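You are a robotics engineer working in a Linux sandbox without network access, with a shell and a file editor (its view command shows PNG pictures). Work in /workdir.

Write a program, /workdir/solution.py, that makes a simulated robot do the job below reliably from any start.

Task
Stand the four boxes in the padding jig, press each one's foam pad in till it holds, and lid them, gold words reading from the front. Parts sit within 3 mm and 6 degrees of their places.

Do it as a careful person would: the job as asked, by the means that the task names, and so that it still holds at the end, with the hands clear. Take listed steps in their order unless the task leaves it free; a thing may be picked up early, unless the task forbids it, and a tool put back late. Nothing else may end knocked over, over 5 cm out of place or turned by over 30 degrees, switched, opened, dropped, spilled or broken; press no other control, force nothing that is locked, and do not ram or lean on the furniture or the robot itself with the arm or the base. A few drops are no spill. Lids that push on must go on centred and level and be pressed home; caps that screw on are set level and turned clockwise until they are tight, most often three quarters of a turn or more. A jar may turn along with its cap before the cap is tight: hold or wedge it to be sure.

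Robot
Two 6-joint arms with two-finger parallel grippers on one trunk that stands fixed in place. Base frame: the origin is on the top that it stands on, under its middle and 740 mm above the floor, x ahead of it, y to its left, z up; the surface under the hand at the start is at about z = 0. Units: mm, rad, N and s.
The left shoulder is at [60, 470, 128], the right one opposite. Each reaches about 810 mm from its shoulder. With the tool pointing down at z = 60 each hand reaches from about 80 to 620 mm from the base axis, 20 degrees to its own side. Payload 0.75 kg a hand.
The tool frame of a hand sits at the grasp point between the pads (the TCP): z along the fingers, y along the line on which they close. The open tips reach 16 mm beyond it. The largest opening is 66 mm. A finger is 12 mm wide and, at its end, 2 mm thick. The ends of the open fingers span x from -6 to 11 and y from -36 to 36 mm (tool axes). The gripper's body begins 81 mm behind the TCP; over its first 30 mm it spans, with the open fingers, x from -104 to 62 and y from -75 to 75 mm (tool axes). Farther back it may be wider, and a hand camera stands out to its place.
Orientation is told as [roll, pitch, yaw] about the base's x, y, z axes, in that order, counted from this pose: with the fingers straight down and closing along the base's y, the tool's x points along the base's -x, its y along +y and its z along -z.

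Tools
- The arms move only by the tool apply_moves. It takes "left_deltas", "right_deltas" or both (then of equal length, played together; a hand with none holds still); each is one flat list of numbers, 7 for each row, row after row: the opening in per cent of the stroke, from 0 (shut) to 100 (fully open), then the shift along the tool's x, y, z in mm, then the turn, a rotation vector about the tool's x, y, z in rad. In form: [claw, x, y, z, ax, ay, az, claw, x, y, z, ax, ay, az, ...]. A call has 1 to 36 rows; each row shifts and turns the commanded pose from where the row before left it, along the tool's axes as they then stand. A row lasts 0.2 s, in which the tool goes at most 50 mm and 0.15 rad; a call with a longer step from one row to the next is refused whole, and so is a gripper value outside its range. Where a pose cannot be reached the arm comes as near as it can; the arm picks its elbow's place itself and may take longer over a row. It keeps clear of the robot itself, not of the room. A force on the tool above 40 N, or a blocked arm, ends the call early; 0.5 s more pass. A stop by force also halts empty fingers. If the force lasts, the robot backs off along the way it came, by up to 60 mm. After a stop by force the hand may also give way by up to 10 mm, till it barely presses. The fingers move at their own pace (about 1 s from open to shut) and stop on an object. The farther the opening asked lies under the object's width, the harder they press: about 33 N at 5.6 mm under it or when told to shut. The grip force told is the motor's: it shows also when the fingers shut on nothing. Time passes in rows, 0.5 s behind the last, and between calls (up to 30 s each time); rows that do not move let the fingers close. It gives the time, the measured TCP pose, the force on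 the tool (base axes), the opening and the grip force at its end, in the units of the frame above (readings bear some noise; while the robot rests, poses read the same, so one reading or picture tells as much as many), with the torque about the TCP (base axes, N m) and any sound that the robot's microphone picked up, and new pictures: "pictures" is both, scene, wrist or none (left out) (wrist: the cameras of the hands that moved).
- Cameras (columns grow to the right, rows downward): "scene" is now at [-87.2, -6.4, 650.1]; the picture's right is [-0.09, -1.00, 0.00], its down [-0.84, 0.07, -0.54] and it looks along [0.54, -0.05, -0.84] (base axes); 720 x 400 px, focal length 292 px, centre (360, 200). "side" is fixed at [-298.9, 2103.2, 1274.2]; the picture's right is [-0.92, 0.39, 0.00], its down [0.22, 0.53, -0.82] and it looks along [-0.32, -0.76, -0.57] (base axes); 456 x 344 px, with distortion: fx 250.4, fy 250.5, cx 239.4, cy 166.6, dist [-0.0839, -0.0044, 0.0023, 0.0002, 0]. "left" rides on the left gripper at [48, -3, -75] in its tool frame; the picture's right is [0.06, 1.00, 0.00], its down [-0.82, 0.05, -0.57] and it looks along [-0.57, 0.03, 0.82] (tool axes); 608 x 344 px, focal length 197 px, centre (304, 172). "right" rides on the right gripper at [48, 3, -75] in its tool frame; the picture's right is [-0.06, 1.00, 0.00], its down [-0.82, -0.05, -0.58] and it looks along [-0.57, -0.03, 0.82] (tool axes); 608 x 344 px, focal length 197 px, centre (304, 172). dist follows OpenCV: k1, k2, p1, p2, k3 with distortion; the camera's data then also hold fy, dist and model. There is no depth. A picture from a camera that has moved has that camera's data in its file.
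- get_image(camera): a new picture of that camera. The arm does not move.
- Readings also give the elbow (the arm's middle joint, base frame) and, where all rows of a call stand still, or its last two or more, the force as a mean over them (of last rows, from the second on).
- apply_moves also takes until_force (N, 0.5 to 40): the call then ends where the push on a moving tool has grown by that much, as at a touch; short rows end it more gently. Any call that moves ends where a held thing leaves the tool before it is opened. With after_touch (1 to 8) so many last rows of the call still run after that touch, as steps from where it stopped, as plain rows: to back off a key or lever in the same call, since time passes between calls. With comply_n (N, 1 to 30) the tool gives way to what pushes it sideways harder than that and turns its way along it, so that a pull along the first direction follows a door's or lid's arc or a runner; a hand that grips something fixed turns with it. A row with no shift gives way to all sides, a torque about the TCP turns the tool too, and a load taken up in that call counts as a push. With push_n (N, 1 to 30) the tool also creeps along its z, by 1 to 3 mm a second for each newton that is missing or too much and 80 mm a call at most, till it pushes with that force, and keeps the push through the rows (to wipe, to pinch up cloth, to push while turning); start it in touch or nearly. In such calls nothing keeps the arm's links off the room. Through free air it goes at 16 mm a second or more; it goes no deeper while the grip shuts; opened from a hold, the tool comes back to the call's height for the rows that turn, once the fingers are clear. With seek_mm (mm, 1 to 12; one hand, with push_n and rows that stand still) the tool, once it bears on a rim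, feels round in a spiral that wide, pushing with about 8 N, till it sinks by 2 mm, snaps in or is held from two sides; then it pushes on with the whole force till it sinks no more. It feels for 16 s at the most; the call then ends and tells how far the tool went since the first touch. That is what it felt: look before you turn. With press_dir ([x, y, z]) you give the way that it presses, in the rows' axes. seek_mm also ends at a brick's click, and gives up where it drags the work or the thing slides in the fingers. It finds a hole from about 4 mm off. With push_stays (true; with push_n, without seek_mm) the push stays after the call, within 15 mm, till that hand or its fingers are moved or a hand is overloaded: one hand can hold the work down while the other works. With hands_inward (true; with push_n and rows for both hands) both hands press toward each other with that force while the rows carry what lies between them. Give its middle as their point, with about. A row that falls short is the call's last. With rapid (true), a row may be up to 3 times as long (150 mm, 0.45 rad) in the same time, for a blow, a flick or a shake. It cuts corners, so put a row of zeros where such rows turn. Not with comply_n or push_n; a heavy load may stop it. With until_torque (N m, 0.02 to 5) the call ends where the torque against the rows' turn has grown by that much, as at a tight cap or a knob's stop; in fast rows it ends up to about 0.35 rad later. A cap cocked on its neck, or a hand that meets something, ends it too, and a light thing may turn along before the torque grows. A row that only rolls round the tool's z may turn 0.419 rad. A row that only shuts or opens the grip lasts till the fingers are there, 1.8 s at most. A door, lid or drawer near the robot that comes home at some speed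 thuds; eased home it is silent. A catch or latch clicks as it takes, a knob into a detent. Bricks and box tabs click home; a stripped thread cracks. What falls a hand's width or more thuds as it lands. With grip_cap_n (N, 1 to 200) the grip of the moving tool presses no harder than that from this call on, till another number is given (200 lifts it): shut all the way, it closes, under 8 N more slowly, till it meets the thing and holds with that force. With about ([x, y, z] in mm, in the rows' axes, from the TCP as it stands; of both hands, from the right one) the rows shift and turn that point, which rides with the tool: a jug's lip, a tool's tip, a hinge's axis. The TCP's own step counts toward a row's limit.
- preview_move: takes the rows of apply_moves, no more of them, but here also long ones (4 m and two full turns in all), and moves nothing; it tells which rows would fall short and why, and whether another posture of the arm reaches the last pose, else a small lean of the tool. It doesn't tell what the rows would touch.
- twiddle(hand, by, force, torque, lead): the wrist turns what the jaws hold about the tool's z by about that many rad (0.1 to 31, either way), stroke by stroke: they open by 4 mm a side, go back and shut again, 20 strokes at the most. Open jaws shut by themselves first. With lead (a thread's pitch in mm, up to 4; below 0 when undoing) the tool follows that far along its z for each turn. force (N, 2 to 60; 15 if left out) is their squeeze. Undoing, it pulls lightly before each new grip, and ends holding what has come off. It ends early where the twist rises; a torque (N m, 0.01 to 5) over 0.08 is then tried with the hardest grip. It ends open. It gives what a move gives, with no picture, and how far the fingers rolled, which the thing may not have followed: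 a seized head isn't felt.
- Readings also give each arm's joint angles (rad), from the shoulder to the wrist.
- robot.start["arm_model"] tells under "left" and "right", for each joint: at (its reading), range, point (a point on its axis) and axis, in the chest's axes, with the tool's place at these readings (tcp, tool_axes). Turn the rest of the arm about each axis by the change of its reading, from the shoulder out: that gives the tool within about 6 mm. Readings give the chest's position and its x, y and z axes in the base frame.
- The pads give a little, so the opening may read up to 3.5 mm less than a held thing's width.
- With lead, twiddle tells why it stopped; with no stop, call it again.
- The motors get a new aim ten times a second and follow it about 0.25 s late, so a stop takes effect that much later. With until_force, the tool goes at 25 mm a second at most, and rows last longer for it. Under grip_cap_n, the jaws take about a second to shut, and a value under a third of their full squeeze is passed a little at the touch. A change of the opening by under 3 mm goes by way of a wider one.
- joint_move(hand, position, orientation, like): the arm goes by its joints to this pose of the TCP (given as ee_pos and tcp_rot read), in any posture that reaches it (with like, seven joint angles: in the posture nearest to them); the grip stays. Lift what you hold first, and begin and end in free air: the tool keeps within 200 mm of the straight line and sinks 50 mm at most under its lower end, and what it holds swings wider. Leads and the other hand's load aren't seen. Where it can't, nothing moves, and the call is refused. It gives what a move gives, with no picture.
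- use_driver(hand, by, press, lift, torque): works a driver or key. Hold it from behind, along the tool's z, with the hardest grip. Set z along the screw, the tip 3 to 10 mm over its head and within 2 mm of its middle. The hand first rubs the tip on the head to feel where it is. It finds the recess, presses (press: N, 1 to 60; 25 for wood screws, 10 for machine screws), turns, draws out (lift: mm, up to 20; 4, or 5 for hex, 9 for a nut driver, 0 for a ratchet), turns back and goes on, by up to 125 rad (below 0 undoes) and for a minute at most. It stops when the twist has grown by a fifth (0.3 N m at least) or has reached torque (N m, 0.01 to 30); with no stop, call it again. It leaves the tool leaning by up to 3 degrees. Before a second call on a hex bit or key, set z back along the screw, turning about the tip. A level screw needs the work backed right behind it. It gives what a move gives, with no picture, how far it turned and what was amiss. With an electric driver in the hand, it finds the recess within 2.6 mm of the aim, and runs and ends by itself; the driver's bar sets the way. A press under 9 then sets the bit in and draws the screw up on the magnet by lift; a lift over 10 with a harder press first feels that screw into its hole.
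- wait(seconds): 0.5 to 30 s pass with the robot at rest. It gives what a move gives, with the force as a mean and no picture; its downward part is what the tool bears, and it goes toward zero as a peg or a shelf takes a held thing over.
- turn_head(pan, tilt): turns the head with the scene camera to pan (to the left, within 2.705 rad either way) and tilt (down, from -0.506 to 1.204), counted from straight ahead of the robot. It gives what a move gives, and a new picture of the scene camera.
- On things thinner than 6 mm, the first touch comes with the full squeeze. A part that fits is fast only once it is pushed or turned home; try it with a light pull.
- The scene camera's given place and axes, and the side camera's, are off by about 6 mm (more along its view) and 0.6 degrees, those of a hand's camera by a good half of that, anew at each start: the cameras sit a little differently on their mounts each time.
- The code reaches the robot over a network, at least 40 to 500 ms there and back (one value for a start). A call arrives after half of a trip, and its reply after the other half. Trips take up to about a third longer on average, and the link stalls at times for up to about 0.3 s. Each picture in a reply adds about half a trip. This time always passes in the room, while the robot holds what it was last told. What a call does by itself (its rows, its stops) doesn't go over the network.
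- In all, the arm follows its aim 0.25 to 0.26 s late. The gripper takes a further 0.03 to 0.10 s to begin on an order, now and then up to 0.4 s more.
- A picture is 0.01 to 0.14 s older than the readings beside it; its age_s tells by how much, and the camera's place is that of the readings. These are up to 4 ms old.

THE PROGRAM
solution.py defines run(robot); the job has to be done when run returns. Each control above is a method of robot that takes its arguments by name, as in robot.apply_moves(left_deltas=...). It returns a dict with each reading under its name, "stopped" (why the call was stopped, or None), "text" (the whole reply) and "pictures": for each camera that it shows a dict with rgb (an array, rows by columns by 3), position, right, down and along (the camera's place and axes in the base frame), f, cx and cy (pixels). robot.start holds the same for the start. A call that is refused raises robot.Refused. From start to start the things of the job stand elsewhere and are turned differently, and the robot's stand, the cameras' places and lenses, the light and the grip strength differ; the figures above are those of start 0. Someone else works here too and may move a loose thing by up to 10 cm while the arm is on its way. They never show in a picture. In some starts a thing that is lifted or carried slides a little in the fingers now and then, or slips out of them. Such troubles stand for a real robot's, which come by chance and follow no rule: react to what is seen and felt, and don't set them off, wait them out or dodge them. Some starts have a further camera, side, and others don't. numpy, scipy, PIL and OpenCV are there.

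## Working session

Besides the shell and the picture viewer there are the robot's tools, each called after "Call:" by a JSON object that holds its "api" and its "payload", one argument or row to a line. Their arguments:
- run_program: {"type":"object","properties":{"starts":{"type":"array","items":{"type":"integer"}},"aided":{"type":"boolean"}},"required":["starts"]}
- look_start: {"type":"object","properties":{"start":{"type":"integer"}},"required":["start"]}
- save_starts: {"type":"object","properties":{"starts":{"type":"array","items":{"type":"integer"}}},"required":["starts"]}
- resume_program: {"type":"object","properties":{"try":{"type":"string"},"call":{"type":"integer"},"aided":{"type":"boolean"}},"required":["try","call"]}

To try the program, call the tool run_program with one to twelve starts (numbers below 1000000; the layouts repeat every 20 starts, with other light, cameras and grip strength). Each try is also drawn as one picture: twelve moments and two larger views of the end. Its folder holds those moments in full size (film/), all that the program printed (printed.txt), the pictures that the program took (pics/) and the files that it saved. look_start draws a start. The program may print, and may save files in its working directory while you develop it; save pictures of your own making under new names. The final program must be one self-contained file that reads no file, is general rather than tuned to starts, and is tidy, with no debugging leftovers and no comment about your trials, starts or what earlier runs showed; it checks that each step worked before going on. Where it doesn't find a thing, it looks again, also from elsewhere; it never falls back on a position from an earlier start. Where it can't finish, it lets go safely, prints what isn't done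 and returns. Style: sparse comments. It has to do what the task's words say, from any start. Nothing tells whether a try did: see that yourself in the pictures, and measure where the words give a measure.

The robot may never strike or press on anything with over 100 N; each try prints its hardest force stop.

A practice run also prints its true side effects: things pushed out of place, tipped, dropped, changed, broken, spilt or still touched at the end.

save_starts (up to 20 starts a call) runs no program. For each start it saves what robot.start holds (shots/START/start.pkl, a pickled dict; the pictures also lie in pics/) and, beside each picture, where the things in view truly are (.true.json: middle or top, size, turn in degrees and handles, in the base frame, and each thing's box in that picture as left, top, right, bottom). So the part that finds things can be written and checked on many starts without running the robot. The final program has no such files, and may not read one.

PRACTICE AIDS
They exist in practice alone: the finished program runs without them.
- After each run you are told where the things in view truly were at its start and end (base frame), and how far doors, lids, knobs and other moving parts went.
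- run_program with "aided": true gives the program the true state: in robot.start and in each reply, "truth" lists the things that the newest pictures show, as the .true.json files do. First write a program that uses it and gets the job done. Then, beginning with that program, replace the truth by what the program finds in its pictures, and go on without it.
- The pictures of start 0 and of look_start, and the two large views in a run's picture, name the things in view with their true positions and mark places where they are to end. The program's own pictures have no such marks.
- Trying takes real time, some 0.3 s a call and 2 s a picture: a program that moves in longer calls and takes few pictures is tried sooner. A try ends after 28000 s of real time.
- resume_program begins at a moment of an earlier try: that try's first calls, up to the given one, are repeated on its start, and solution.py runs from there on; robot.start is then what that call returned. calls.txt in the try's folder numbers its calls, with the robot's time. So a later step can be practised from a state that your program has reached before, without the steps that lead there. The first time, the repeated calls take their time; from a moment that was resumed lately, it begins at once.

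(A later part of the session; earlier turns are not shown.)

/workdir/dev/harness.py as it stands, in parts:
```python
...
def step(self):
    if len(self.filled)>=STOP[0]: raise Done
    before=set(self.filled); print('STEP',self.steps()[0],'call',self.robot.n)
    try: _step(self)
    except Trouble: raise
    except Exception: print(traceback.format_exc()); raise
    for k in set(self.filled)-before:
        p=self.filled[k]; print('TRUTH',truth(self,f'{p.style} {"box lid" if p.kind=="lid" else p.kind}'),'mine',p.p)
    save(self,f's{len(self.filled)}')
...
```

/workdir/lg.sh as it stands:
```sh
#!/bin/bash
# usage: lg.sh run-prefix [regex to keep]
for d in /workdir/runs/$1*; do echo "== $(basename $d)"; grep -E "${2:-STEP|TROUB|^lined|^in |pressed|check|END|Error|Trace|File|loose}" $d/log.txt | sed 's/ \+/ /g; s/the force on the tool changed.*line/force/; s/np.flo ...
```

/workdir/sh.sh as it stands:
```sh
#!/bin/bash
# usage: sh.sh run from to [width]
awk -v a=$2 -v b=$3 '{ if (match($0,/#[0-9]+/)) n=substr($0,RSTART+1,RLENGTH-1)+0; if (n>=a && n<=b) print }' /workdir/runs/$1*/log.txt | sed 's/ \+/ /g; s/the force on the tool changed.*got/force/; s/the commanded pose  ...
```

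Call:
{"api": "run_program", "payload": {
  "starts": [55,56,57,58,59,60,61,62,63,64,65,66],
  "aided": true
}}

```text
start 55: the program ran to its end; ended at 926 s after 370 calls; force stops 0; side effects: none; picture: runs/032_start55/film.png
truly, at the start (base frame, mm): ring box middle [168.0, 98.0, 17.0], turned -49.0 degrees; ring box lid middle [184.0, -218.0, 10.0], turned -82.0 degrees; ring box middle [176.0, 295.0, 17.0], turned -86.0 degrees; ring box lid middle [222.0, -433.0, 10.0], turned 31.0 degrees; earring box middle [353.0, 99.0, 14.0], turned -156.0 degrees; earring box lid middle [387.0, -307.0, 8.0], turned -79.0 degrees; earring box middle [406.0, 306.0, 25.0], turned 79.0 degrees; earring box lid middle [360.0, -413.0, 8.0], turned 98.0 degrees; ring pad middle [230.0, 208.0, 9.0], turned 113.0 degrees; ring pad middle [336.0, -210.0, 9.0], turned -88.0 degrees; earring pad middle [337.0, 217.0, 8.0], turned -81.0 degrees; earring pad middle [416.0, -219.0, 8.0], turned -86.0 degrees; leaflet middle [612.0, -38.0, 133.0], turned -96.0 degrees; clamp frame middle [334.0, 438.0, 16.0], turned 0.0 degrees; frame rest middle [334.0, 438.0, 6.0], turned -90.0 degrees
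truly, at the end (base frame, mm): ring box middle [268.0, -105.0, 26.0], turned -90.0 degrees; ring box lid middle [268.0, -15.0, 35.0], turned -90.0 degrees; ring box middle [268.0, -15.0, 26.0], turned 0.0 degrees; ring box lid middle [268.0, -106.0, 35.0], turned -90.0 degrees; earring box middle [360.0, -105.0, 23.0], turned -90.0 degrees; earring box lid middle [362.0, -14.0, 31.0], turned -90.0 degrees; earring box middle [362.0, -14.0, 23.0], turned -90.0 degrees; earring box lid middle [360.0, -105.0, 31.0], turned -91.0 degrees; ring pad middle [268.0, -15.0, 20.0], turned 90.0 degrees; ring pad middle [268.0, -105.0, 20.0], turned -90.0 degrees; earring pad middle [362.0, -14.0, 19.0], turned -90.0 degrees; earring pad middle [360.0, -105.0, 19.0], turned -90.0 degrees; clamp frame middle [334.0, 438.0, 16.0], turned 0.0 degrees; spacer middle [249.0, 530.0, 11.0], turned -86.0 degrees; frame rest middle [334.0, 438.0, 6.0], turned -90.0 degrees; thumb nut middle [319.0, 525.0, 7.0], turned 90.0 degrees

start 56: the program ran to its end; ended at 1088 s after 393 calls; force stops 0; side effects: none; picture: runs/032_start56/film.png
truly, at the start (base frame, mm): 
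truly, at the end (base frame, mm): ring box middle [268.0, -105.0, 26.0], turned 90.0 degrees; ring box lid middle [268.0, -15.0, 35.0], turned -90.0 degrees; ring box middle [268.0, -15.0, 26.0], turned -90.0 degrees; ring box lid middle [269.0, -105.0, 35.0], turned -90.0 degrees; earring box middle [360.0, -106.0, 23.0], turned -90.0 degrees; earring box lid middle [360.0, -14.0, 31.0], turned -90.0 degrees; earring box middle [361.0, -15.0, 23.0], turned 90.0 degrees; earring box lid middle [360.0, -106.0, 31.0], turned -90.0 degrees; ring pad middle [268.0, -15.0, 20.0], turned -90.0 degrees; ring pad middle [268.0, -105.0, 20.0], turned -90.0 degrees; earring pad middle [361.0, -15.0, 19.0], turned -90.0 degrees; earring pad middle [360.0, -106.0, 19.0], turned -90.0 degrees; clamp frame middle [334.0, 438.0, 16.0], turned 0.0 degrees; spacer middle [249.0, 530.0, 11.0], turned -86.0 degrees; frame rest middle [334.0, 438.0, 6.0], turned -90.0 degrees; thumb nut middle [319.0, 525.0, 7.0], turned 90.0 degrees

start 57: the program ran to its end; ended at 908 s after 315 calls; force stops 0; side effects: none; picture: runs/032_start57/film.png
truly, at the start (base frame, mm): ring box middle [120.0, -16.0, 17.0], turned -93.0 degrees; ring box lid middle [214.0, -292.0, 10.0], turned -72.0 degrees; ring box middle [347.0, 270.0, 17.0], turned -103.0 degrees; ring box lid middle [131.0, -315.0, 10.0], turned 2.0 degrees; earring box middle [362.0, 91.0, 14.0], turned -87.0 degrees; earring box lid middle [373.0, -302.0, 8.0], turned -98.0 degrees; earring box middle [441.0, 301.0, 25.0], turned 106.0 degrees; earring box lid middle [421.0, -412.0, 8.0], turned -122.0 degrees; ring pad middle [238.0, 171.0, 9.0], turned -130.0 degrees; ring pad middle [206.0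, -171.0, 9.0], turned -53.0 degrees; earring pad middle [374.0, 178.0, 8.0], turned -77.0 degrees; earring pad middle [354.0, -197.0, 8.0], turned -91.0 degrees; leaflet middle [547.0, -24.0, 133.0], turned -94.0 degrees; clamp frame middle [334.0, 438.0, 16.0], turned 0.0 degrees
truly, at the end (base frame, mm): ring box middle [268.0, -105.0, 26.0], turned -90.0 degrees; ring box lid middle [268.0, -14.0, 35.0], turned -90.0 degrees; ring box middle [268.0, -15.0, 26.0], turned -90.0 degrees; ring box lid middle [268.0, -105.0, 35.0], turned -90.0 degrees; earring box middle [360.0, -106.0, 23.0], turned -90.0 degrees; earring box lid middle [361.0, -16.0, 31.0], turned -90.0 degrees; earring box middle [361.0, -15.0, 23.0], turned -90.0 degrees; earring box lid middle [360.0, -106.0, 31.0], turned -90.0 degrees; ring pad middle [268.0, -15.0, 20.0], turned -90.0 degrees; ring pad middle [268.0, -105.0, 20.0], turned -90.0 degrees; earring pad middle [361.0, -15.0, 19.0], turned 91.0 degrees; earring pad middle [360.0, -106.0, 19.0], turned -90.0 degrees; spacer middle [249.0, 530.0, 11.0], turned -86.0 degrees; clamp frame middle [334.0, 438.0, 16.0], turned 0.0 degrees; frame rest middle [334.0, 438.0, 6.0], turned -90.0 degrees; thumb nut middle [319.0, 525.0, 7.0], turned 90.0 degrees

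start 58: the program ran to its end; ended at 925 s after 340 calls; force stops 0; side effects: none; picture: runs/032_start58/film.png
truly, at the start (base frame, mm): ring box middle [208.0, 213.0, 17.0], turned -103.0 degrees; ring box lid middle [194.0, -217.0, 10.0], turned -92.0 degrees; ring box middle [120.0, 321.0, 17.0], turned -120.0 degrees; ring box lid middle [131.0, -326.0, 10.0], turned -26.0 degrees; earring box middle [397.0, 182.0, 14.0], turned -62.0 degrees; earring box lid middle [345.0, -208.0, 8.0], turned -79.0 degrees; earring box middle [334.0, 389.0, 25.0], turned 77.0 degrees; earring box lid middle [377.0, -324.0, 8.0], turned 74.0 degrees; ring pad middle [102.0, 167.0, 9.0], turned -126.0 degrees; ring pad middle [232.0, -111.0, 9.0], turned -72.0 degrees; earring pad middle [326.0, 303.0, 8.0], turned -56.0 degrees; earring pad middle [330.0, -107.0, 8.0], turned 105.0 degrees; leaflet middle [565.0, -48.0, 133.0], turned -92.0 degrees; clamp frame middle [284.0, 538.0, 16.0], turned 0.0 degrees
truly, at the end (base frame, mm): ring box middle [218.0, -5.0, 26.0], turned -90.0 degrees; ring box lid middle [219.0, 85.0, 35.0], turned -90.0 degrees; ring box middle [218.0, 85.0, 26.0], turned -90.0 degrees; ring box lid middle [218.0, -4.0, 35.0], turned -90.0 degrees; earring box middle [311.0, -5.0, 23.0], turned 89.0 degrees; earring box lid middle [310.0, 85.0, 31.0], turned -90.0 degrees; earring box middle [310.0, 85.0, 23.0], turned -90.0 degrees; earring box lid middle [310.0, -5.0, 31.0], turned -91.0 degrees; ring pad middle [218.0, 85.0, 20.0], turned -90.0 degrees; ring pad middle [218.0, -5.0, 20.0], turned 90.0 degrees; earring pad middle [310.0, 85.0, 19.0], turned -90.0 degrees; earring pad middle [311.0, -5.0, 19.0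], turned -91.0 degrees; clamp frame middle [284.0, 538.0, 16.0], turned 0.0 degrees; frame rest middle [284.0, 538.0, 6.0], turned -90.0 degrees; thumb nut middle [269.0, 625.0, 7.0], turned 90.0 degrees; spacer middle [199.0, 630.0, 11.0], turned -86.0 degrees

start 59: the program ran to its end; ended at 781 s after 312 calls; force stops 0; side effects: none; picture: runs/032_start59/film.png
truly, at the start (base frame, mm): ring box middle [209.0, 197.0, 17.0], turned -47.0 degrees; ring box lid middle [125.0, -167.0, 10.0], turned -75.0 degrees; ring box middle [188.0, 401.0, 17.0], turned -95.0 degrees; ring box lid middle [158.0, -262.0, 10.0], turned -13.0 degrees; earring box middle [326.0, 194.0, 14.0], turned -116.0 degrees; earring box lid middle [427.0, -131.0, 8.0], turned -88.0 degrees; earring box middle [328.0, 365.0, 25.0], turned 71.0 degrees; earring box lid middle [379.0, -234.0, 8.0], turned 73.0 degrees; ring pad middle [126.0, 274.0, 9.0], turned -111.0 degrees; ring pad middle [110.0, -72.0, 9.0], turned -84.0 degrees; earring pad middle [324.0, 284.0, 8.0], turned -99.0 degrees; earring pad middle [290.0, -95.0, 8.0], turned -102.0 degrees; leaflet middle [526.0, 144.0, 133.0], turned -81.0 degrees; long divider middle [199.0, -633.0, 19.0], turned 0.0 degrees; short divider middle [199.0, -665.0, 19.0], turned 0.0 degrees; divider holder middle [199.0, -665.0, 8.0], turned -90.0 degrees
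truly, at the end (base frame, mm): ring box middle [218.0, -6.0, 26.0], turned 0.0 degrees; ring box lid middle [218.0, 86.0, 35.0], turned -90.0 degrees; ring box middle [218.0, 86.0, 26.0], turned 90.0 degrees; ring box lid middle [218.0, -6.0, 35.0], turned -90.0 degrees; earring box middle [311.0, -5.0, 23.0], turned 90.0 degrees; earring box lid middle [310.0, 85.0, 31.0], turned -90.0 degrees; earring box middle [311.0, 85.0, 23.0], turned -90.0 degrees; earring box lid middle [311.0, -4.0, 31.0], turned -91.0 degrees; ring pad middle [218.0, -6.0, 20.0], turned -90.0 degrees; earring pad middle [311.0, 85.0, 19.0], turned 90.0 degrees; clamp frame middle [284.0, 538.0, 16.0], turned 0.0 degrees; frame rest middle [284.0, 538.0, 6.0], turned -90.0 degrees; thumb nut middle [269.0, 625.0, 7.0], turned 90.0 degrees; spacer middle [199.0, 630.0, 11.0], turned -86.0 degrees; long divider middle [199.0, -633.0, 19.0], turned 0.0 degrees; thumb nut middle [339.0, 625.0, 7.0], turned 90.0 degrees

start 60: the program ran to its end; ended at 1126 s after 472 calls; force stops 0; side effects: none; picture: runs/032_start60/film.png
truly, at the start (base frame, mm): ring box middle [138.0, 111.0, 17.0], turned -109.0 degrees; ring box lid middle [176.0, -97.0, 10.0], turned 91.0 degrees; ring box middle [235.0, 388.0, 17.0], turned -81.0 degrees; ring box lid middle [148.0, -273.0, 10.0], turned 0.0 degrees; earring box middle [362.0, 189.0, 14.0], turned -86.0 degrees; earring box lid middle [393.0, -210.0, 8.0], turned -91.0 degrees; earring box middle [365.0, 413.0, 25.0], turned 113.0 degrees; earring box lid middle [368.0, -337.0, 8.0], turned 115.0 degrees; ring pad middle [185.0, 234.0, 9.0], turned -121.0 degrees; ring pad middle [130.0, -26.0, 9.0], turned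 -97.0 degrees; earring pad middle [387.0, 314.0, 8.0], turned 30.0 degrees; earring pad middle [361.0, -114.0, 8.0], turned -91.0 degrees; leaflet middle [567.0, 129.0, 133.0], turned -98.0 degrees; clamp frame middle [334.0, 538.0, 16.0], turned 0.0 degrees; frame rest middle [334.0, 538.0, 6.0], turned -90.0 degrees; thumb nut middle [389.0, 625.0, 7.0], turned 90.0 degrees
truly, at the end (base frame, mm): ring box middle [268.0, -5.0, 26.0], turned -90.0 degrees; ring box lid middle [268.0, 84.0, 35.0], turned -90.0 degrees; ring box middle [269.0, 84.0, 26.0], turned 0.0 degrees; ring box lid middle [268.0, -5.0, 35.0], turned -90.0 degrees; earring box middle [360.0, -6.0, 23.0], turned -90.0 degrees; earring box lid middle [360.0, 85.0, 31.0], turned -90.0 degrees; earring box middle [360.0, 85.0, 23.0], turned 90.0 degrees; earring box lid middle [360.0, -6.0, 31.0], turned -90.0 degrees; ring pad middle [269.0, 84.0, 20.0], turned -89.0 degrees; ring pad middle [268.0, -5.0, 20.0], turned -90.0 degrees; earring pad middle [360.0, 85.0, 19.0], turned 90.0 degrees; clamp frame middle [334.0, 538.0, 16.0], turned 0.0 degrees; frame rest middle [334.0, 538.0, 6.0], turned -90.0 degrees; spacer middle [249.0, 630.0, 11.0], turned -86.0 degrees; long divider middle [249.0, -633.0, 19.0], turned 0.0 degrees; thumb nut middle [319.0, 625.0, 7.0], turned 90.0 degrees

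start 61: the program ran to its end; ended at 1119 s after 388 calls; force stops 0; side effects: none; picture: runs/032_start61/film.png
truly, at the start (base frame, mm): ring box middle [168.0, 62.0, 17.0], turned -131.0 degrees; ring box lid middle [207.0, -287.0, 10.0], turned -89.0 degrees; ring box middle [256.0, 298.0, 17.0], turned -98.0 degrees; ring box lid middle [226.0, -435.0, 10.0], turned -25.0 degrees; earring box middle [446.0, 53.0, 14.0], turned -127.0 degrees; earring box lid middle [405.0, -320.0, 8.0], turned -87.0 degrees; earring box middle [386.0, 264.0, 25.0], turned 93.0 degrees; earring box lid middle [376.0, -412.0, 8.0], turned 84.0 degrees; ring pad middle [249.0, 154.0, 9.0], turned -108.0 degrees; ring pad middle [284.0, -204.0, 9.0], turned 50.0 degrees; earring pad middle [374.0, 155.0, 8.0], turned -87.0 degrees; earring pad middle [427.0, -205.0, 8.0], turned -130.0 degrees; leaflet middle [619.0, -172.0, 133.0], turned -88.0 degrees; clamp frame middle [334.0, 438.0, 16.0], turned 0.0 degrees; frame rest middle [334.0, 438.0, 6.0], turned -90.0 degrees
truly, at the end (base frame, mm): ring box middle [268.0, -14.0, 26.0], turned -180.0 degrees; ring box lid middle [268.0, -14.0, 35.0], turned -90.0 degrees; ring box middle [268.0, -106.0, 26.0], turned 90.0 degrees; ring box lid middle [268.0, -106.0, 35.0], turned -90.0 degrees; earring box middle [362.0, -104.0, 23.0], turned -90.0 degrees; earring box lid middle [360.0, -16.0, 31.0], turned -90.0 degrees; earring box middle [360.0, -16.0, 23.0], turned -90.0 degrees; earring box lid middle [361.0, -104.0, 31.0], turned -90.0 degrees; ring pad middle [268.0, -14.0, 20.0], turned 90.0 degrees; ring pad middle [268.0, -106.0, 20.0], turned -90.0 degrees; earring pad middle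 [360.0, -16.0, 19.0], turned 90.0 degrees; earring pad middle [362.0, -104.0, 19.0], turned 90.0 degrees; spacer middle [249.0, 530.0, 11.0], turned -86.0 degrees; clamp frame middle [334.0, 438.0, 16.0], turned 0.0 degrees; frame rest middle [334.0, 438.0, 6.0], turned -90.0 degrees; thumb nut middle [319.0, 525.0, 7.0], turned 90.0 degrees

start 62: the program ran to its end; ended at 1127 s after 404 calls; force stops 0; side effects: none; picture: runs/032_start62/film.png
truly, at the start (base frame, mm): ring box middle [148.0, 65.0, 17.0], turned -89.0 degrees; ring box lid middle [186.0, -312.0, 10.0], turned -120.0 degrees; ring box middle [161.0, 262.0, 17.0], turned -69.0 degrees; ring box lid middle [219.0, -427.0, 10.0], turned 41.0 degrees; earring box middle [350.0, 104.0, 14.0], turned -86.0 degrees; earring box lid middle [369.0, -317.0, 8.0], turned -84.0 degrees; earring box middle [478.0, 246.0, 25.0], turned 129.0 degrees; earring box lid middle [490.0, -414.0, 8.0], turned 65.0 degrees; ring pad middle [259.0, 199.0, 9.0], turned -100.0 degrees; ring pad middle [152.0, -202.0, 9.0], turned -70.0 degrees; earring pad middle [375.0, 221.0, 8.0], turned 63.0 degrees; earring pad middle [367.0, -227.0, 8.0], turned -76.0 degrees; leaflet middle [561.0, -70.0, 133.0], turned -96.0 degrees; clamp frame middle [334.0, 438.0, 16.0], turned 0.0 degrees; frame rest middle [334.0, 438.0, 6.0], turned -90.0 degrees
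truly, at the end (base frame, mm): ring box middle [268.0, -105.0, 26.0], turned 180.0 degrees; ring box lid middle [268.0, -16.0, 35.0], turned -90.0 degrees; ring box middle [268.0, -15.0, 26.0], turned 0.0 degrees; ring box lid middle [269.0, -105.0, 35.0], turned -90.0 degrees; earring box middle [360.0, -106.0, 23.0], turned -90.0 degrees; earring box lid middle [361.0, -14.0, 31.0], turned -90.0 degrees; earring box middle [361.0, -15.0, 23.0], turned -90.0 degrees; earring box lid middle [360.0, -106.0, 31.0], turned -90.0 degrees; ring pad middle [268.0, -15.0, 20.0], turned -90.0 degrees; ring pad middle [268.0, -105.0, 20.0], turned 89.0 degrees; earring pad middle [361.0, -15.0, 19.0], turned -90.0 degrees; earring pad middle [360.0, -106.0, 19.0], turned 90.0 degrees; spacer middle [249.0, 530.0, 11.0], turned -86.0 degrees; clamp frame middle [334.0, 438.0, 16.0], turned 0.0 degrees; frame rest middle [334.0, 438.0, 6.0], turned -90.0 degrees; thumb nut middle [319.0, 525.0, 7.0], turned 90.0 degrees

start 63: the program ran to its end; ended at 1079 s after 345 calls; force stops 0; side effects: none; picture: runs/032_start63/film.png
truly, at the start (base frame, mm): ring box middle [211.0, 75.0, 17.0], turned -105.0 degrees; ring box lid middle [134.0, -265.0, 10.0], turned 92.0 degrees; ring box middle [145.0, 257.0, 17.0], turned -128.0 degrees; ring box lid middle [330.0, -331.0, 10.0], turned 24.0 degrees; earring box middle [376.0, 91.0, 14.0], turned -100.0 degrees; earring box lid middle [455.0, -296.0, 8.0], turned -99.0 degrees; earring box middle [354.0, 297.0, 25.0], turned 103.0 degrees; earring box lid middle [363.0, -433.0, 8.0], turned 73.0 degrees; ring pad middle [277.0, 156.0, 9.0], turned -84.0 degrees; ring pad middle [144.0,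 -108.0, 9.0], turned -69.0 degrees; earring pad middle [368.0, 196.0, 8.0], turned -158.0 degrees; earring pad middle [376.0, -196.0, 8.0], turned -99.0 degrees; leaflet middle [544.0, -19.0, 133.0], turned -88.0 degrees; clamp frame middle [334.0, 438.0, 16.0], turned 0.0 degrees; frame rest middle [334.0, 438.0, 6.0], turned -90.0 degrees
truly, at the end (base frame, mm): ring box middle [269.0, -104.0, 26.0], turned 90.0 degrees; ring box lid middle [269.0, -14.0, 35.0], turned -90.0 degrees; ring box middle [268.0, -14.0, 26.0], turned 0.0 degrees; ring box lid middle [269.0, -104.0, 35.0], turned -90.0 degrees; earring box middle [360.0, -105.0, 23.0], turned -90.0 degrees; earring box lid middle [360.0, -15.0, 31.0], turned -90.0 degrees; earring box middle [360.0, -16.0, 23.0], turned 90.0 degrees; earring box lid middle [360.0, -105.0, 31.0], turned -90.0 degrees; ring pad middle [268.0, -14.0, 20.0], turned 89.0 degrees; ring pad middle [269.0, -104.0, 20.0], turned 90.0 degrees; earring pad middle [360.0, -16.0, 19.0], turned 90.0 degrees; earring pad middle [360.0, -105.0, 19.0], turned -90.0 degrees; spacer middle [249.0, 530.0, 11.0], turned -86.0 degrees; clamp frame middle [334.0, 438.0, 16.0], turned 0.0 degrees; frame rest middle [334.0, 438.0, 6.0], turned -90.0 degrees; thumb nut middle [319.0, 525.0, 7.0], turned 90.0 degrees

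start 64: the program ran to its end; ended at 887 s after 352 calls; force stops 0; side effects: none; picture: runs/032_start64/film.png
truly, at the start (base frame, mm): 
truly, at the end (base frame, mm): ring box middle [268.0, -106.0, 26.0], turned 0.0 degrees; ring box lid middle [268.0, -14.0, 35.0], turned -90.0 degrees; ring box middle [268.0, -14.0, 26.0], turned -90.0 degrees; ring box lid middle [268.0, -106.0, 35.0], turned -90.0 degrees; earring box middle [360.0, -106.0, 23.0], turned -90.0 degrees; earring box lid middle [360.0, -16.0, 31.0], turned -90.0 degrees; earring box middle [361.0, -16.0, 23.0], turned -90.0 degrees; earring box lid middle [360.0, -106.0, 31.0], turned -90.0 degrees; ring pad middle [268.0, -14.0, 20.0], turned -90.0 degrees; ring pad middle [268.0, -106.0, 20.0], turned 90.0 degrees; earring pad middle [361.0, -16.0, 19.0], turned -90.0 degrees; earring pad middle [360.0, -106.0, 19.0], turned 90.0 degrees; spacer middle [249.0, 530.0, 11.0], turned -86.0 degrees; clamp frame middle [334.0, 438.0, 16.0], turned 0.0 degrees; thumb nut middle [319.0, 525.0, 7.0], turned 90.0 degrees; frame rest middle [334.0, 438.0, 6.0], turned -90.0 degrees

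start 65: the program ran to its end; ended at 1009 s after 337 calls; force stops 0; side effects: none; picture: runs/032_start65/film.png
truly, at the start (base frame, mm): ring box middle [231.0, 198.0, 17.0], turned -66.0 degrees; ring box lid middle [153.0, -74.0, 10.0], turned 167.0 degrees; ring box middle [161.0, 316.0, 17.0], turned -118.0 degrees; ring box lid middle [221.0, -332.0, 10.0], turned 71.0 degrees; earring box middle [388.0, 177.0, 14.0], turned 115.0 degrees; earring box lid middle [464.0, -194.0, 8.0], turned -87.0 degrees; earring box middle [422.0, 395.0, 25.0], turned 104.0 degrees; earring box lid middle [418.0, -301.0, 8.0], turned 88.0 degrees; ring pad middle [241.0, 291.0, 9.0], turned -81.0 degrees; ring pad middle [275.0, -137.0, 9.0], turned -70.0 degrees; earring pad middle [360.0, 264.0, 8.0], turned -86.0 degrees; earring pad middle [373.0, -111.0, 8.0], turned -77.0 degrees; leaflet middle [588.0, 86.0, 133.0], turned -100.0 degrees; clamp frame middle [334.0, 538.0, 16.0], turned 0.0 degrees; frame rest middle [334.0, 538.0, 6.0], turned -90.0 degrees
truly, at the end (base frame, mm): ring box middle [268.0, -5.0, 26.0], turned 0.0 degrees; ring box lid middle [268.0, 87.0, 35.0], turned -90.0 degrees; ring box middle [268.0, 86.0, 26.0], turned 90.0 degrees; ring box lid middle [268.0, -6.0, 35.0], turned -90.0 degrees; earring box middle [360.0, -5.0, 23.0], turned 90.0 degrees; earring box lid middle [360.0, 86.0, 31.0], turned -90.0 degrees; earring box middle [360.0, 86.0, 23.0], turned -90.0 degrees; earring box lid middle [360.0, -5.0, 31.0], turned -90.0 degrees; clamp frame middle [334.0, 538.0, 16.0], turned 0.0 degrees; frame rest middle [334.0, 538.0, 6.0], turned -90.0 degrees; long divider middle [249.0, -633.0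, 19.0], turned 0.0 degrees; spacer middle [249.0, 630.0, 11.0], turned -86.0 degrees; short divider middle [249.0, -665.0, 19.0], turned 0.0 degrees; thumb nut middle [319.0, 625.0, 7.0], turned 90.0 degrees; divider holder middle [249.0, -665.0, 8.0], turned -90.0 degrees; short divider middle [249.0, -697.0, 19.0], turned 0.0 degrees

start 66: the program ran to its end; ended at 905 s after 311 calls; force stops 0; side effects: none; picture: runs/032_start66/film.png
truly, at the start (base frame, mm): 
truly, at the end (base frame, mm): ring box middle [268.0, -104.0, 26.0], turned 180.0 degrees; ring box lid middle [268.0, -14.0, 35.0], turned -90.0 degrees; ring box middle [268.0, -14.0, 26.0], turned 0.0 degrees; ring box lid middle [268.0, -104.0, 35.0], turned -90.0 degrees; earring box middle [361.0, -104.0, 23.0], turned -90.0 degrees; earring box lid middle [360.0, -15.0, 31.0], turned -90.0 degrees; earring box middle [361.0, -15.0, 23.0], turned -90.0 degrees; earring box lid middle [361.0, -105.0, 31.0], turned -90.0 degrees; ring pad middle [268.0, -14.0, 20.0], turned 90.0 degrees; ring pad middle [268.0, -104.0, 20.0], turned 90.0 degrees; earring pad middle [361.0, -15.0, 19.0], turned 90.0 degrees; earring pad middle [361.0, -104.0, 19.0], turned -91.0 degrees; spacer middle [249.0, 530.0, 11.0], turned -86.0 degrees; clamp frame middle [334.0, 438.0, 16.0], turned 0.0 degrees; frame rest middle [334.0, 438.0, 6.0], turned -90.0 degrees; thumb nut middle [319.0, 525.0, 7.0], turned 90.0 degrees
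```

```bash
cd /workdir; ./lg.sh 032 'Trouble|END|Error|stray |Not in|All four|second look.* 0.[6-9]' 150 | sed 's/Trouble: //' | tr '\n' ' ' | sed 's/==/\n==/g'; echo; grep -h "^in " runs/032*/log.txt | awk '{k=$3; n[k]++; d=$NF; lim=(k=="box")?5:(k=="lid")?3.5:2.5; if(d<lim) f[k]++} END{for(k in n) print k,n[k],f[k]}'; grep -h "^pressed" runs/032*/log.txt | sed -E 's/([0-9]\.[0-9])[0-9]+/\1/g' | awk '{k=$3; s=($0 ~ /snap/)?"snap":"-"; printf "%s %s %s\n",k,s,$4}' | sort | awk '{k=$1" "$2; a[k]=a[k]" "$3} END{for(k in a) print k":"a[k]}'; grep -h "^check" runs/032*/log.txt | grep -v pad | awk '{printf "%.2f\n",$4}' | sort | head -8 | tr '\n' ' '
```

```text
== 032_start55  second look 0.52 0.61 All four boxes are padded and lidded. END 12 call 370 
== 032_start56 the ring box does not sit in its place. stray ring box [ 254.59 -103.17 26.83] [ 0.14 -0.06 0.99] 2634.77 0.87 the ring box is not where it was. All four boxes are padded and lidded. END 12 call 393 
== 032_start57 the earring pad is not where it was. All four boxes are padded and lidded. END 12 call 315 
== 032_start58 the ring box is not where it was. the fingers met something at the ring box. stray ring box [119.92 319.91 15.33] [-0. -0. -1.] 2621.42 0.93  second look 0.53 0.73 All four boxes are padded and lidded. END 12 call 340 
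== 032_start59 the ring box slipped out of the fingers. All four boxes are padded and lidded. END 12 call 312 
== 032_start60 the ring pad slipped out of the fingers. stray ring pad [268.73 79.78 23.19] [ 0. -0.02 1. ] 1228.99 0.99  second look 0.53 0.88 the earring pad would not go in. the earring pad would not go in. All four boxes are padded and lidded. END 12 call 472 
== 032_start61 the ring box is not where it was. the ring box is not where it was. stray ring box [390.75 262.1 24.58] [-0. -1. 0.01] 470.75 0.39 stray ring box [ 94.64 -432.46 30.69] [ 0.22 0.03 -0.97] 0.0 0.0 no ring box was found. the ring box is not where it was. stray ring box [ 94.64 -432.46 30.69] [ 0.22 0.03 -0.97] 0.0 0.0 stray ring box [ 220.14 -321.81 54.44] [-0.88 -0.24 0.4 ] 121.75 0.0 no ring box was found. the earring box is not where it was. All four boxes are padded and lidded. END 12 call 388 
== 032_start62 the earring pad is not where it was. All four boxes are padded and lidded. END 12 call 404 
== 032_start63 the ring box is not where it was. the ring box is not where it was. stray ring box [138.55 255.65 17.38] [ 0.02 -0. -1. ] 2655.65 0.94 All four boxes are padded and lidded. END 12 call 345 
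== 032_start64 the ring box slipped out of the fingers. the earring box slipped out of the fingers. All four boxes are padded and lidded. END 12 call 352 
== 032_start65 the ring box is not where it was. All four boxes are padded and lidded. END 12 call 337 
== 032_start66 the earring box is not where it was. All four boxes are padded and lidded. END 12 call 311 
pad 63 16
lid 49 1
box 51 2
pad snap: 1.3 1.3 1.4 1.5 1.5 1.5 1.6 1.7 1.7 1.7 1.8 1.8 1.8 1.9 1.9 1.9 1.9 1.9 1.9 1.9 2.0 2.0 2.0 2.0 2.1 2.1 2.1 2.1 2.2 2.2 2.3 2.3 2.3 2.4 2.5 2.5 2.6 2.6 2.8 2.8 2.9 2.9 3.0 3.3 3.3 3.4 3.6 3.6 3.7 3.7 3.8 3.8 3.8 4.0 4.0 4.0 4.0
lid -: 0.2 0.4 0.5 0.5 0.6 0.8 0.8 0.9 0.9 1.0 1.0 1.0 1.0 1.0 1.1 1.1 1.1 1.1 1.1 1.2 1.2 1.2 1.4 1.4 1.4 1.5 1.5 1.6 1.6 1.6 1.6 1.7 1.8 1.8 1.9 2.0 2.2 2.3 2.4 2.7 2.7 2.8 2.8 2.9 3.0 3.2 3.4 3.4 3.9 3.9 4.0
0.71 0.84 0.86 0.86 0.86 0.86 0.87 0.88 
```

```bash
cd /workdir && ./sh.sh 032_start61 15 75 260 | grep -v "^ lift" | grep -v "^ #" | head -50
```

```text
 look#16 r at [172.64 55.6 86.06] d [ 3.85 -1.37 -1.34] [0.45 0.69 0.76] | jig:0.94/158 rbox:0.00/100 rpad:1.00/93
Trouble: the ring box is not where it was.
 loose earring box[445. 50. 14.] earring lid[ 376. -419. 8.] earring lid[ 405. -326. 8.] ring lid[ 224. -441. 10.] earring pad[ 427. -211. 8.] ring lid[ 206. -291. 10.] ring pad[ 284. -209. 9.] earring pad[375. 153. 8.] earring box[388. 263. 25.]! ring box[256
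saved k20 at call 20
STEP (('ring', 45, -52.3), 'box') call 20
 look#21 r at [89.12 71.03 96.81] d [-0.53 0.43 9.01] [-0.06 2.21 -0.57] | jig:1.00/48 rpad:1.00/48 rbox:0.51/98
Trouble: the ring box is not where it was.
 look#26 r at [ 235.5 -160.05 163.25] d [-8.6 3.25 4.05] [ 1.74 -0.51 2.6 ] | jig:0.99/75 rlid:1.00/56 epad:1.00/45 rlid:1.00/95 rpad:1.00/37 rpad:0.77/34
 look#28 l at [239.78 35.12 160.32] d [-2.72 -2.98 2.92] [ 0.71 -0.82 -0.66] | jig:1.00/121 ebox:0.95/72 epad:1.00/19 rpad:1.00/64 rbox:0.99/60 rpad:1.00/60
 look#29 l at [210.93 288.77 152.85] d [-1.09 4.49 1.9 ] [0.02 0.66 0.08] | jig:0.98/60 epad:1.00/40 ebox:1.00/39 rbox:0.94/59 rpad:1.00/40
 look#30 l at [221.47 326.43 150.7 ] d [ 0.88 3.37 -0.25] [-0.09 -0.82 0.35] | jig:0.91/27 epad:1.00/40 ebox:0.75/75 rbox:1.00/64 rpad:1.00/16
 look#31 l at [263.01 335.95 149.35] d [3.05 0.57 0.51] [-0.48 -0.03 0.41] | jig:0.87/56 ebox:0.70/140 rbox:1.00/80 rpad:0.98/28
 stray#31 took 2.4 TRUTH [([386.0, 264.0, 25.0], 93.0, 90)]
stray ring box [390.75 262.1 24.58] [-0. -1. 0.01] 470.75 0.39
 second look 0.54 0.54
 look#33 r at [ 218.06 -328.86 150.45] d [ 0.57 -3.89 1.03] [ 0.74 -0.49 -0.09] | jig:0.48/85 epad:1.00/97 rlid:0.99/59 rpad:1.00/39
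 look#34 r at [ 176.71 -320.11 150.17] d [-1.11 0.68 0.32] [-0.56 0.23 0.06] | jig:0.60/90 elid:1.00/91 elid:1.00/11 epad:1.00/23 rlid:0.80/64 rpad:0.95/40
 look#35 r at [ 161.79 -279.76 148.79] d [-1.1 2.46 0.49] [-0.48 0.5 -0.33] | jig:0.81/96 elid:0.74/31 elid:1.00/34 rlid:1.00/52 epad:0.97/29 rlid:1.00/78 rpad:0.68/34
 stray#35 took 1.0 TRUTH []
stray ring box [ 94.64 -432.46 30.69] [ 0.22 0.03 -0.97] 0.0 0.0
 loose earring box[447. 50. 14.] earring lid[ 377. -419. 8.] earring lid[ 406. -327. 8.] ring lid[ 223. -443. 10.] earring pad[ 428. -208. 8.] ring lid[ 205. -292. 10.] earring pad[376. 153. 8.] ring pad[ 282. -207. 9.] earring box[389. 265. 25.]! ring box[254
saved k35 at call 35
STEP (('ring', 45, -52.3), 'box') call 35
 look#37 l at [255.81 298.74 91.5 ] d [-1.13 -0.97 -0.6 ] [ 0.25 0.29 -0.39] | jig:1.00/12 epad:1.00/11 ebox:0.92/66 rbox:0.92/78 rpad:1.00/70
 look#38 l at [279.54 296.42 89.47] d [ 1.33 -0.37 -0.44] [-0.44 -0.57 0.12] | epad:1.00/12 ebox:0.91/64 rbox:1.00/94 rpad:1.00/47
 look#40 l at [279.01 295.5 57.65] d [ 0.11 0.45 -0.47] [-0. 0.02 0.06] | ebox:0.81/58 rbox:1.00/100 rpad:1.00/61
 look#43 l at [279.2 295.25 54.66] d [ 0.27 -0.23 -0.38] [-0.01 0.1 0.03] | ebox:0.87/55 rbox*:0.92/78 rpad:1.00/70 | grip [15.24 0.12 22.97] [ 0.02 -27.12 0.05]
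 look#44 l at [130.64 210.74 64.05] d [-5.19 -0.24 -0.94] [ 0.97 -0.85 1.23] | jig:0.98/87 rbox*:0.88/80 rpad:1.00/11 | grip [15.19 -0.12 23.2 ] [ 0. -28.87 0.04]
 look#49 l at [153.28 210.37 111.58] d [9.3 2.01 3.82] [-0.37 -1.38 0.28] | jig:0.81/36 epad:1.00/86 ebox:1.00/23 rbox:1.00/68 rpad:1.00/17
 look#50 l at [157.65 208.3 106.15] d [ 0.29 -1.02 -0.47] [-0.39 -0.47 0.28] | epad:1.00/18 ebox:1.00/15 rbox:1.00/77 rpad:1.00/66
 look#52 l at [156.17 210.19 73.67] d [-0.01 0.2 -0.97] [ 0.08 -0.07 -0.02] | rbox:1.00/84 rpad:1.00/81
 look#55 l at [155.5 207.12 72.03] d [-0.27 -0.06 -0.04] [ 0.01 0.07 -0.06] | rbox*:0.98/56 rpad:1.00/56 | grip [1.73 0.05 7.74] [ 94.59 -94.65 -48.58]
 look#56 l at [236.33 269.08 40.94] d [-0.15 1.94 -2. ] [0.65 0.63 0.35] | epad:1.00/35 rbox*:1.00/56 | grip [1.6 0.09 8. ] [ 94.87 -94.88 -48.27]
 look#61 l at [236.5 269.88 94.42] d [2.98 2.02 4.13] [ 0.36 0.07 -0.37] | epad:1.00/91 ebox:1.00/42 rbox:0.96/89
 look#62 l at [239.36 268.27 92.41] d [ 0.48 0.27 -0.42] [ 0.41 -0.29 0.31] | epad:1.00/47 ebox:1.00/19 rbox:0.96/90 rpad:1.00/51
 look#64 l at [240.52 267.18 57.23] d [-0.09 0.3 -1.32] [-0.06 0.05 -0.06] | epad:1.00/21 rbox:0.81/100 rpad:1.00/58
 look#67 l at [239.84 267.18 54.93] d [ 0.1 0.23 -0. ] [ 0.05 -0.03 0.03] | epad:1.00/16 rbox*:0.98/64 rpad:1.00/41 | grip [-0.97 0.06 11.6 ] [ 0.03 149.19 0.01]
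 look#68 l at [ 268.26 -106.46 56.95] d [-0.03 -3.93 -2.62] [ 0.2 -0.07 0.16] | jig:1.00/178 epad:1.00/48 rpad:1.00/45 rbox*:1.00/64 | grip [-0.93 0.09 11.46] [ 0.14 148.45 0.01]
 look#74 l at [ 268.97 -101.76 48.23] d [-0.02 0.15 -0.3 ] [0.03 0.03 0.03] | jig:1.00/178 epad:1.00/38 rpad:1.00/39 rbox*:1.00/64 | grip [-0.95 0.06 11.42] [ 0.12 148.11 0. ]
lined ring box [ 0.33 0.94 -0.46 0.01 0. 0. ]
 look#75 l at [ 269.09 -102.47 38.66] d [0.07 0.15 0.03] [-0. 0.04 0.05] | jig:1.00/170 epad:1.00/29 rpad:1.00/32 rbox*:1.00/64 | grip [-0.9 0.05 11.28] [ 0.11 147.87 0.01]
in ring box [0.48 0.34 2.56] depth 5.09
```

```bash
cd /workdir && ./sh.sh 032_start56 15 45 240 | grep -v "^ lift" | head -32
```

```text
 look#16 r at [184.56 109.59 85.63] d [ 5.71 -1.41 -0.76] [ 0.77 -0.63 0.39] | jig:0.99/35 rbox:0.95/96 epad:1.00/32 rpad:1.00/42
 look#18 r at [180.86 112.72 57.76] d [ 0.45 -0. -1.26] [-0.16 -0.04 0.16] | jig:0.97/38 rbox:0.81/123 epad:1.00/20 rpad:1.00/33
 #19 right {'until_force': 12} pos [196.8, 110.9, 28.6] F [2.1, 1.3, 0.8] w 66.0 0.1 
 #20 right {'grip_cap_n': 14} pos [196.2, 110.2, 25.5] F [-0.3, -2.5, 1.0] w 48.6 12.6 
 look#21 r at [180.21 112.44 45.21] d [ 0.64 -0.03 -0.63] [-0.07 0.04 0.08] | jig:0.99/30 rbox*:0.84/67 epad:1.00/10 rpad:0.98/27 | grip [-1.32 -0.16 12.74] [ 0.01 -18.76 -0.08]
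 look#22 r at [ 257.49 -105. 67.33] d [-0.57 -1.05 1.21] [ 0.27 0.62 -0.98] | jig:0.94/217 rbox*:0.85/66 rlid:0.48/33 rpad:1.00/8 | grip [-1.74 -0.1 12.78] [ 0.01 -19.74 -0.14]
 look#26 r at [ 258.9 -104.01 50.96] d [-0.07 -0.19 -0.35] [-0. 0.09 0.02] | jig:0.93/220 rbox*:0.86/66 rlid:0.38/31 rpad:1.00/13 | grip [-1.87 -0.01 13.15] [ 0. -19.62 -0.12]
lined ring box [ 0.67 0.41 -0.56 -0. 0. -0. ]
 #27 right {'until_force': 7} pos [272.9, -105.9, 37.7] F [1.3, 0.0, 5.6] w 48.6 12.7 
 look#27 r at [ 258.75 -103.83 40.43] d [-0.01 0.04 -0.02] [ 0.07 -0.05 -0.07] | jig:0.94/202 rbox*:0.86/66 rlid:0.50/25 rpad:1.00/15 | grip [-1.99 0.02 13.26] [ 0.01 -19.74 -0.12]
in ring box [0.58 0.59 1.28] depth 6.62
 #28 right {'grip_cap_n': 200} pos [272.9, -105.8, 37.7] F [-0.1, -0.4, 0.0] w 61.5 0.1 
 #30 right {'grip_cap_n': 200} pos [272.4, -104.6, 85.4] F [-0.5, 0.2, -2.1] w 66.0 0.0 
 look#30 r at [ 257.76 -102.18 88.55] d [-0.19 0.52 0.32] [-0.3 0.03 -0.03] | jig:0.86/220 rlid:1.00/42 epad:0.94/24 rlid:0.65/43 rpad:0.81/11 rbox:0.71/97
check ring box 0.70 96.91 [-0.8 0.16 0. 0. 0. 0.01]
Trouble: the ring box does not sit in its place.
 #31 right {'grip_cap_n': 200} pos [272.5, -104.4, 85.8] F [0.2, 0.5, -1.6] w 66.0 0.1 
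 look#38 r at [ 263.59 -138.56 149.36] d [-0.75 -1.77 0.15] [-0.1 -0.71 0.06] | jig:0.93/130 ebox:0.90/18 rlid:0.82/36 rpad:0.70/22
 look#39 r at [ 220.95 -138.68 151.08] d [-2.97 0.84 1.69] [-1. 0.1 -0.18] | jig:0.68/89 ebox:0.84/49 epad:0.94/77 rpad:0.83/46
 look#40 r at [ 203.67 -105.82 145.33] d [ 2.98 0.41 -4.39] [0.15 1.93 0.59] | jig:0.93/176 ebox:1.00/8 rlid:0.79/22 epad:0.71/23 elid:0.96/12 rpad:0.80/36 rpad:0.94/63
 stray#40 took 2.7 TRUTH []
stray ring box [ 254.59 -103.17 26.83] [ 0.14 -0.06 0.99] 2634.77 0.87
 loose earring box[351. 79. 14.] earring box[374. 305. 25.]! ring lid[ 206. -362. 10.] earring pad[ 357. -190. 8.] ring lid[ 144. -228. 10.] earring pad[348. 217. 8.] earring lid[ 378. -308. 8.] ring pad[ 272. -181. 9.] ring pad[253. 192. 9
saved k40 at call 40
STEP (('ring', 45, -52.3), 'box') call 40
 look#41 r at [ 266.87 -107.65 109.95] d [-0.16 -2.47 -1.62] [-0.34 -1.34 -0.38] | jig:0.88/126 rlid:0.95/44 epad:1.00/16 rlid:0.93/22 elid:0.91/33 rpad:0.99/40 rbox:0.98/91
 look#44 r at [ 261.21 -106.15 77.96] d [-0.07 -0.18 -0.33] [-0.11 0.02 -0.02] | jig:0.85/121 rlid:0.99/48 epad:1.00/10 rlid:1.00/28 elid:0.99/30 rpad:1.00/31 rbox:0.93/100
 #45 right {'until_force': 12} pos [272.2, -109.0, 40.2] F [1.4, 1.0, 1.7] w 66.0 0.1 
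```

```bash
cd /workdir && ls && wc -l dev/p*.py
```

```text
dev
dev_bak1
final_v1.py
lg.sh
lk.sh
mont.py
pics
runs
sh.sh
shots
solution.py
start0
view
   72 dev/p1_base.py
  349 dev/p2_vision.py
   36 dev/p3_arm.py
  347 dev/p4_find.py
  264 dev/p5_hand.py
  207 dev/p6_bench.py
  196 dev/p7_plan.py
  258 dev/p8_job.py
  180 dev/p9_run.py
 1909 total
```

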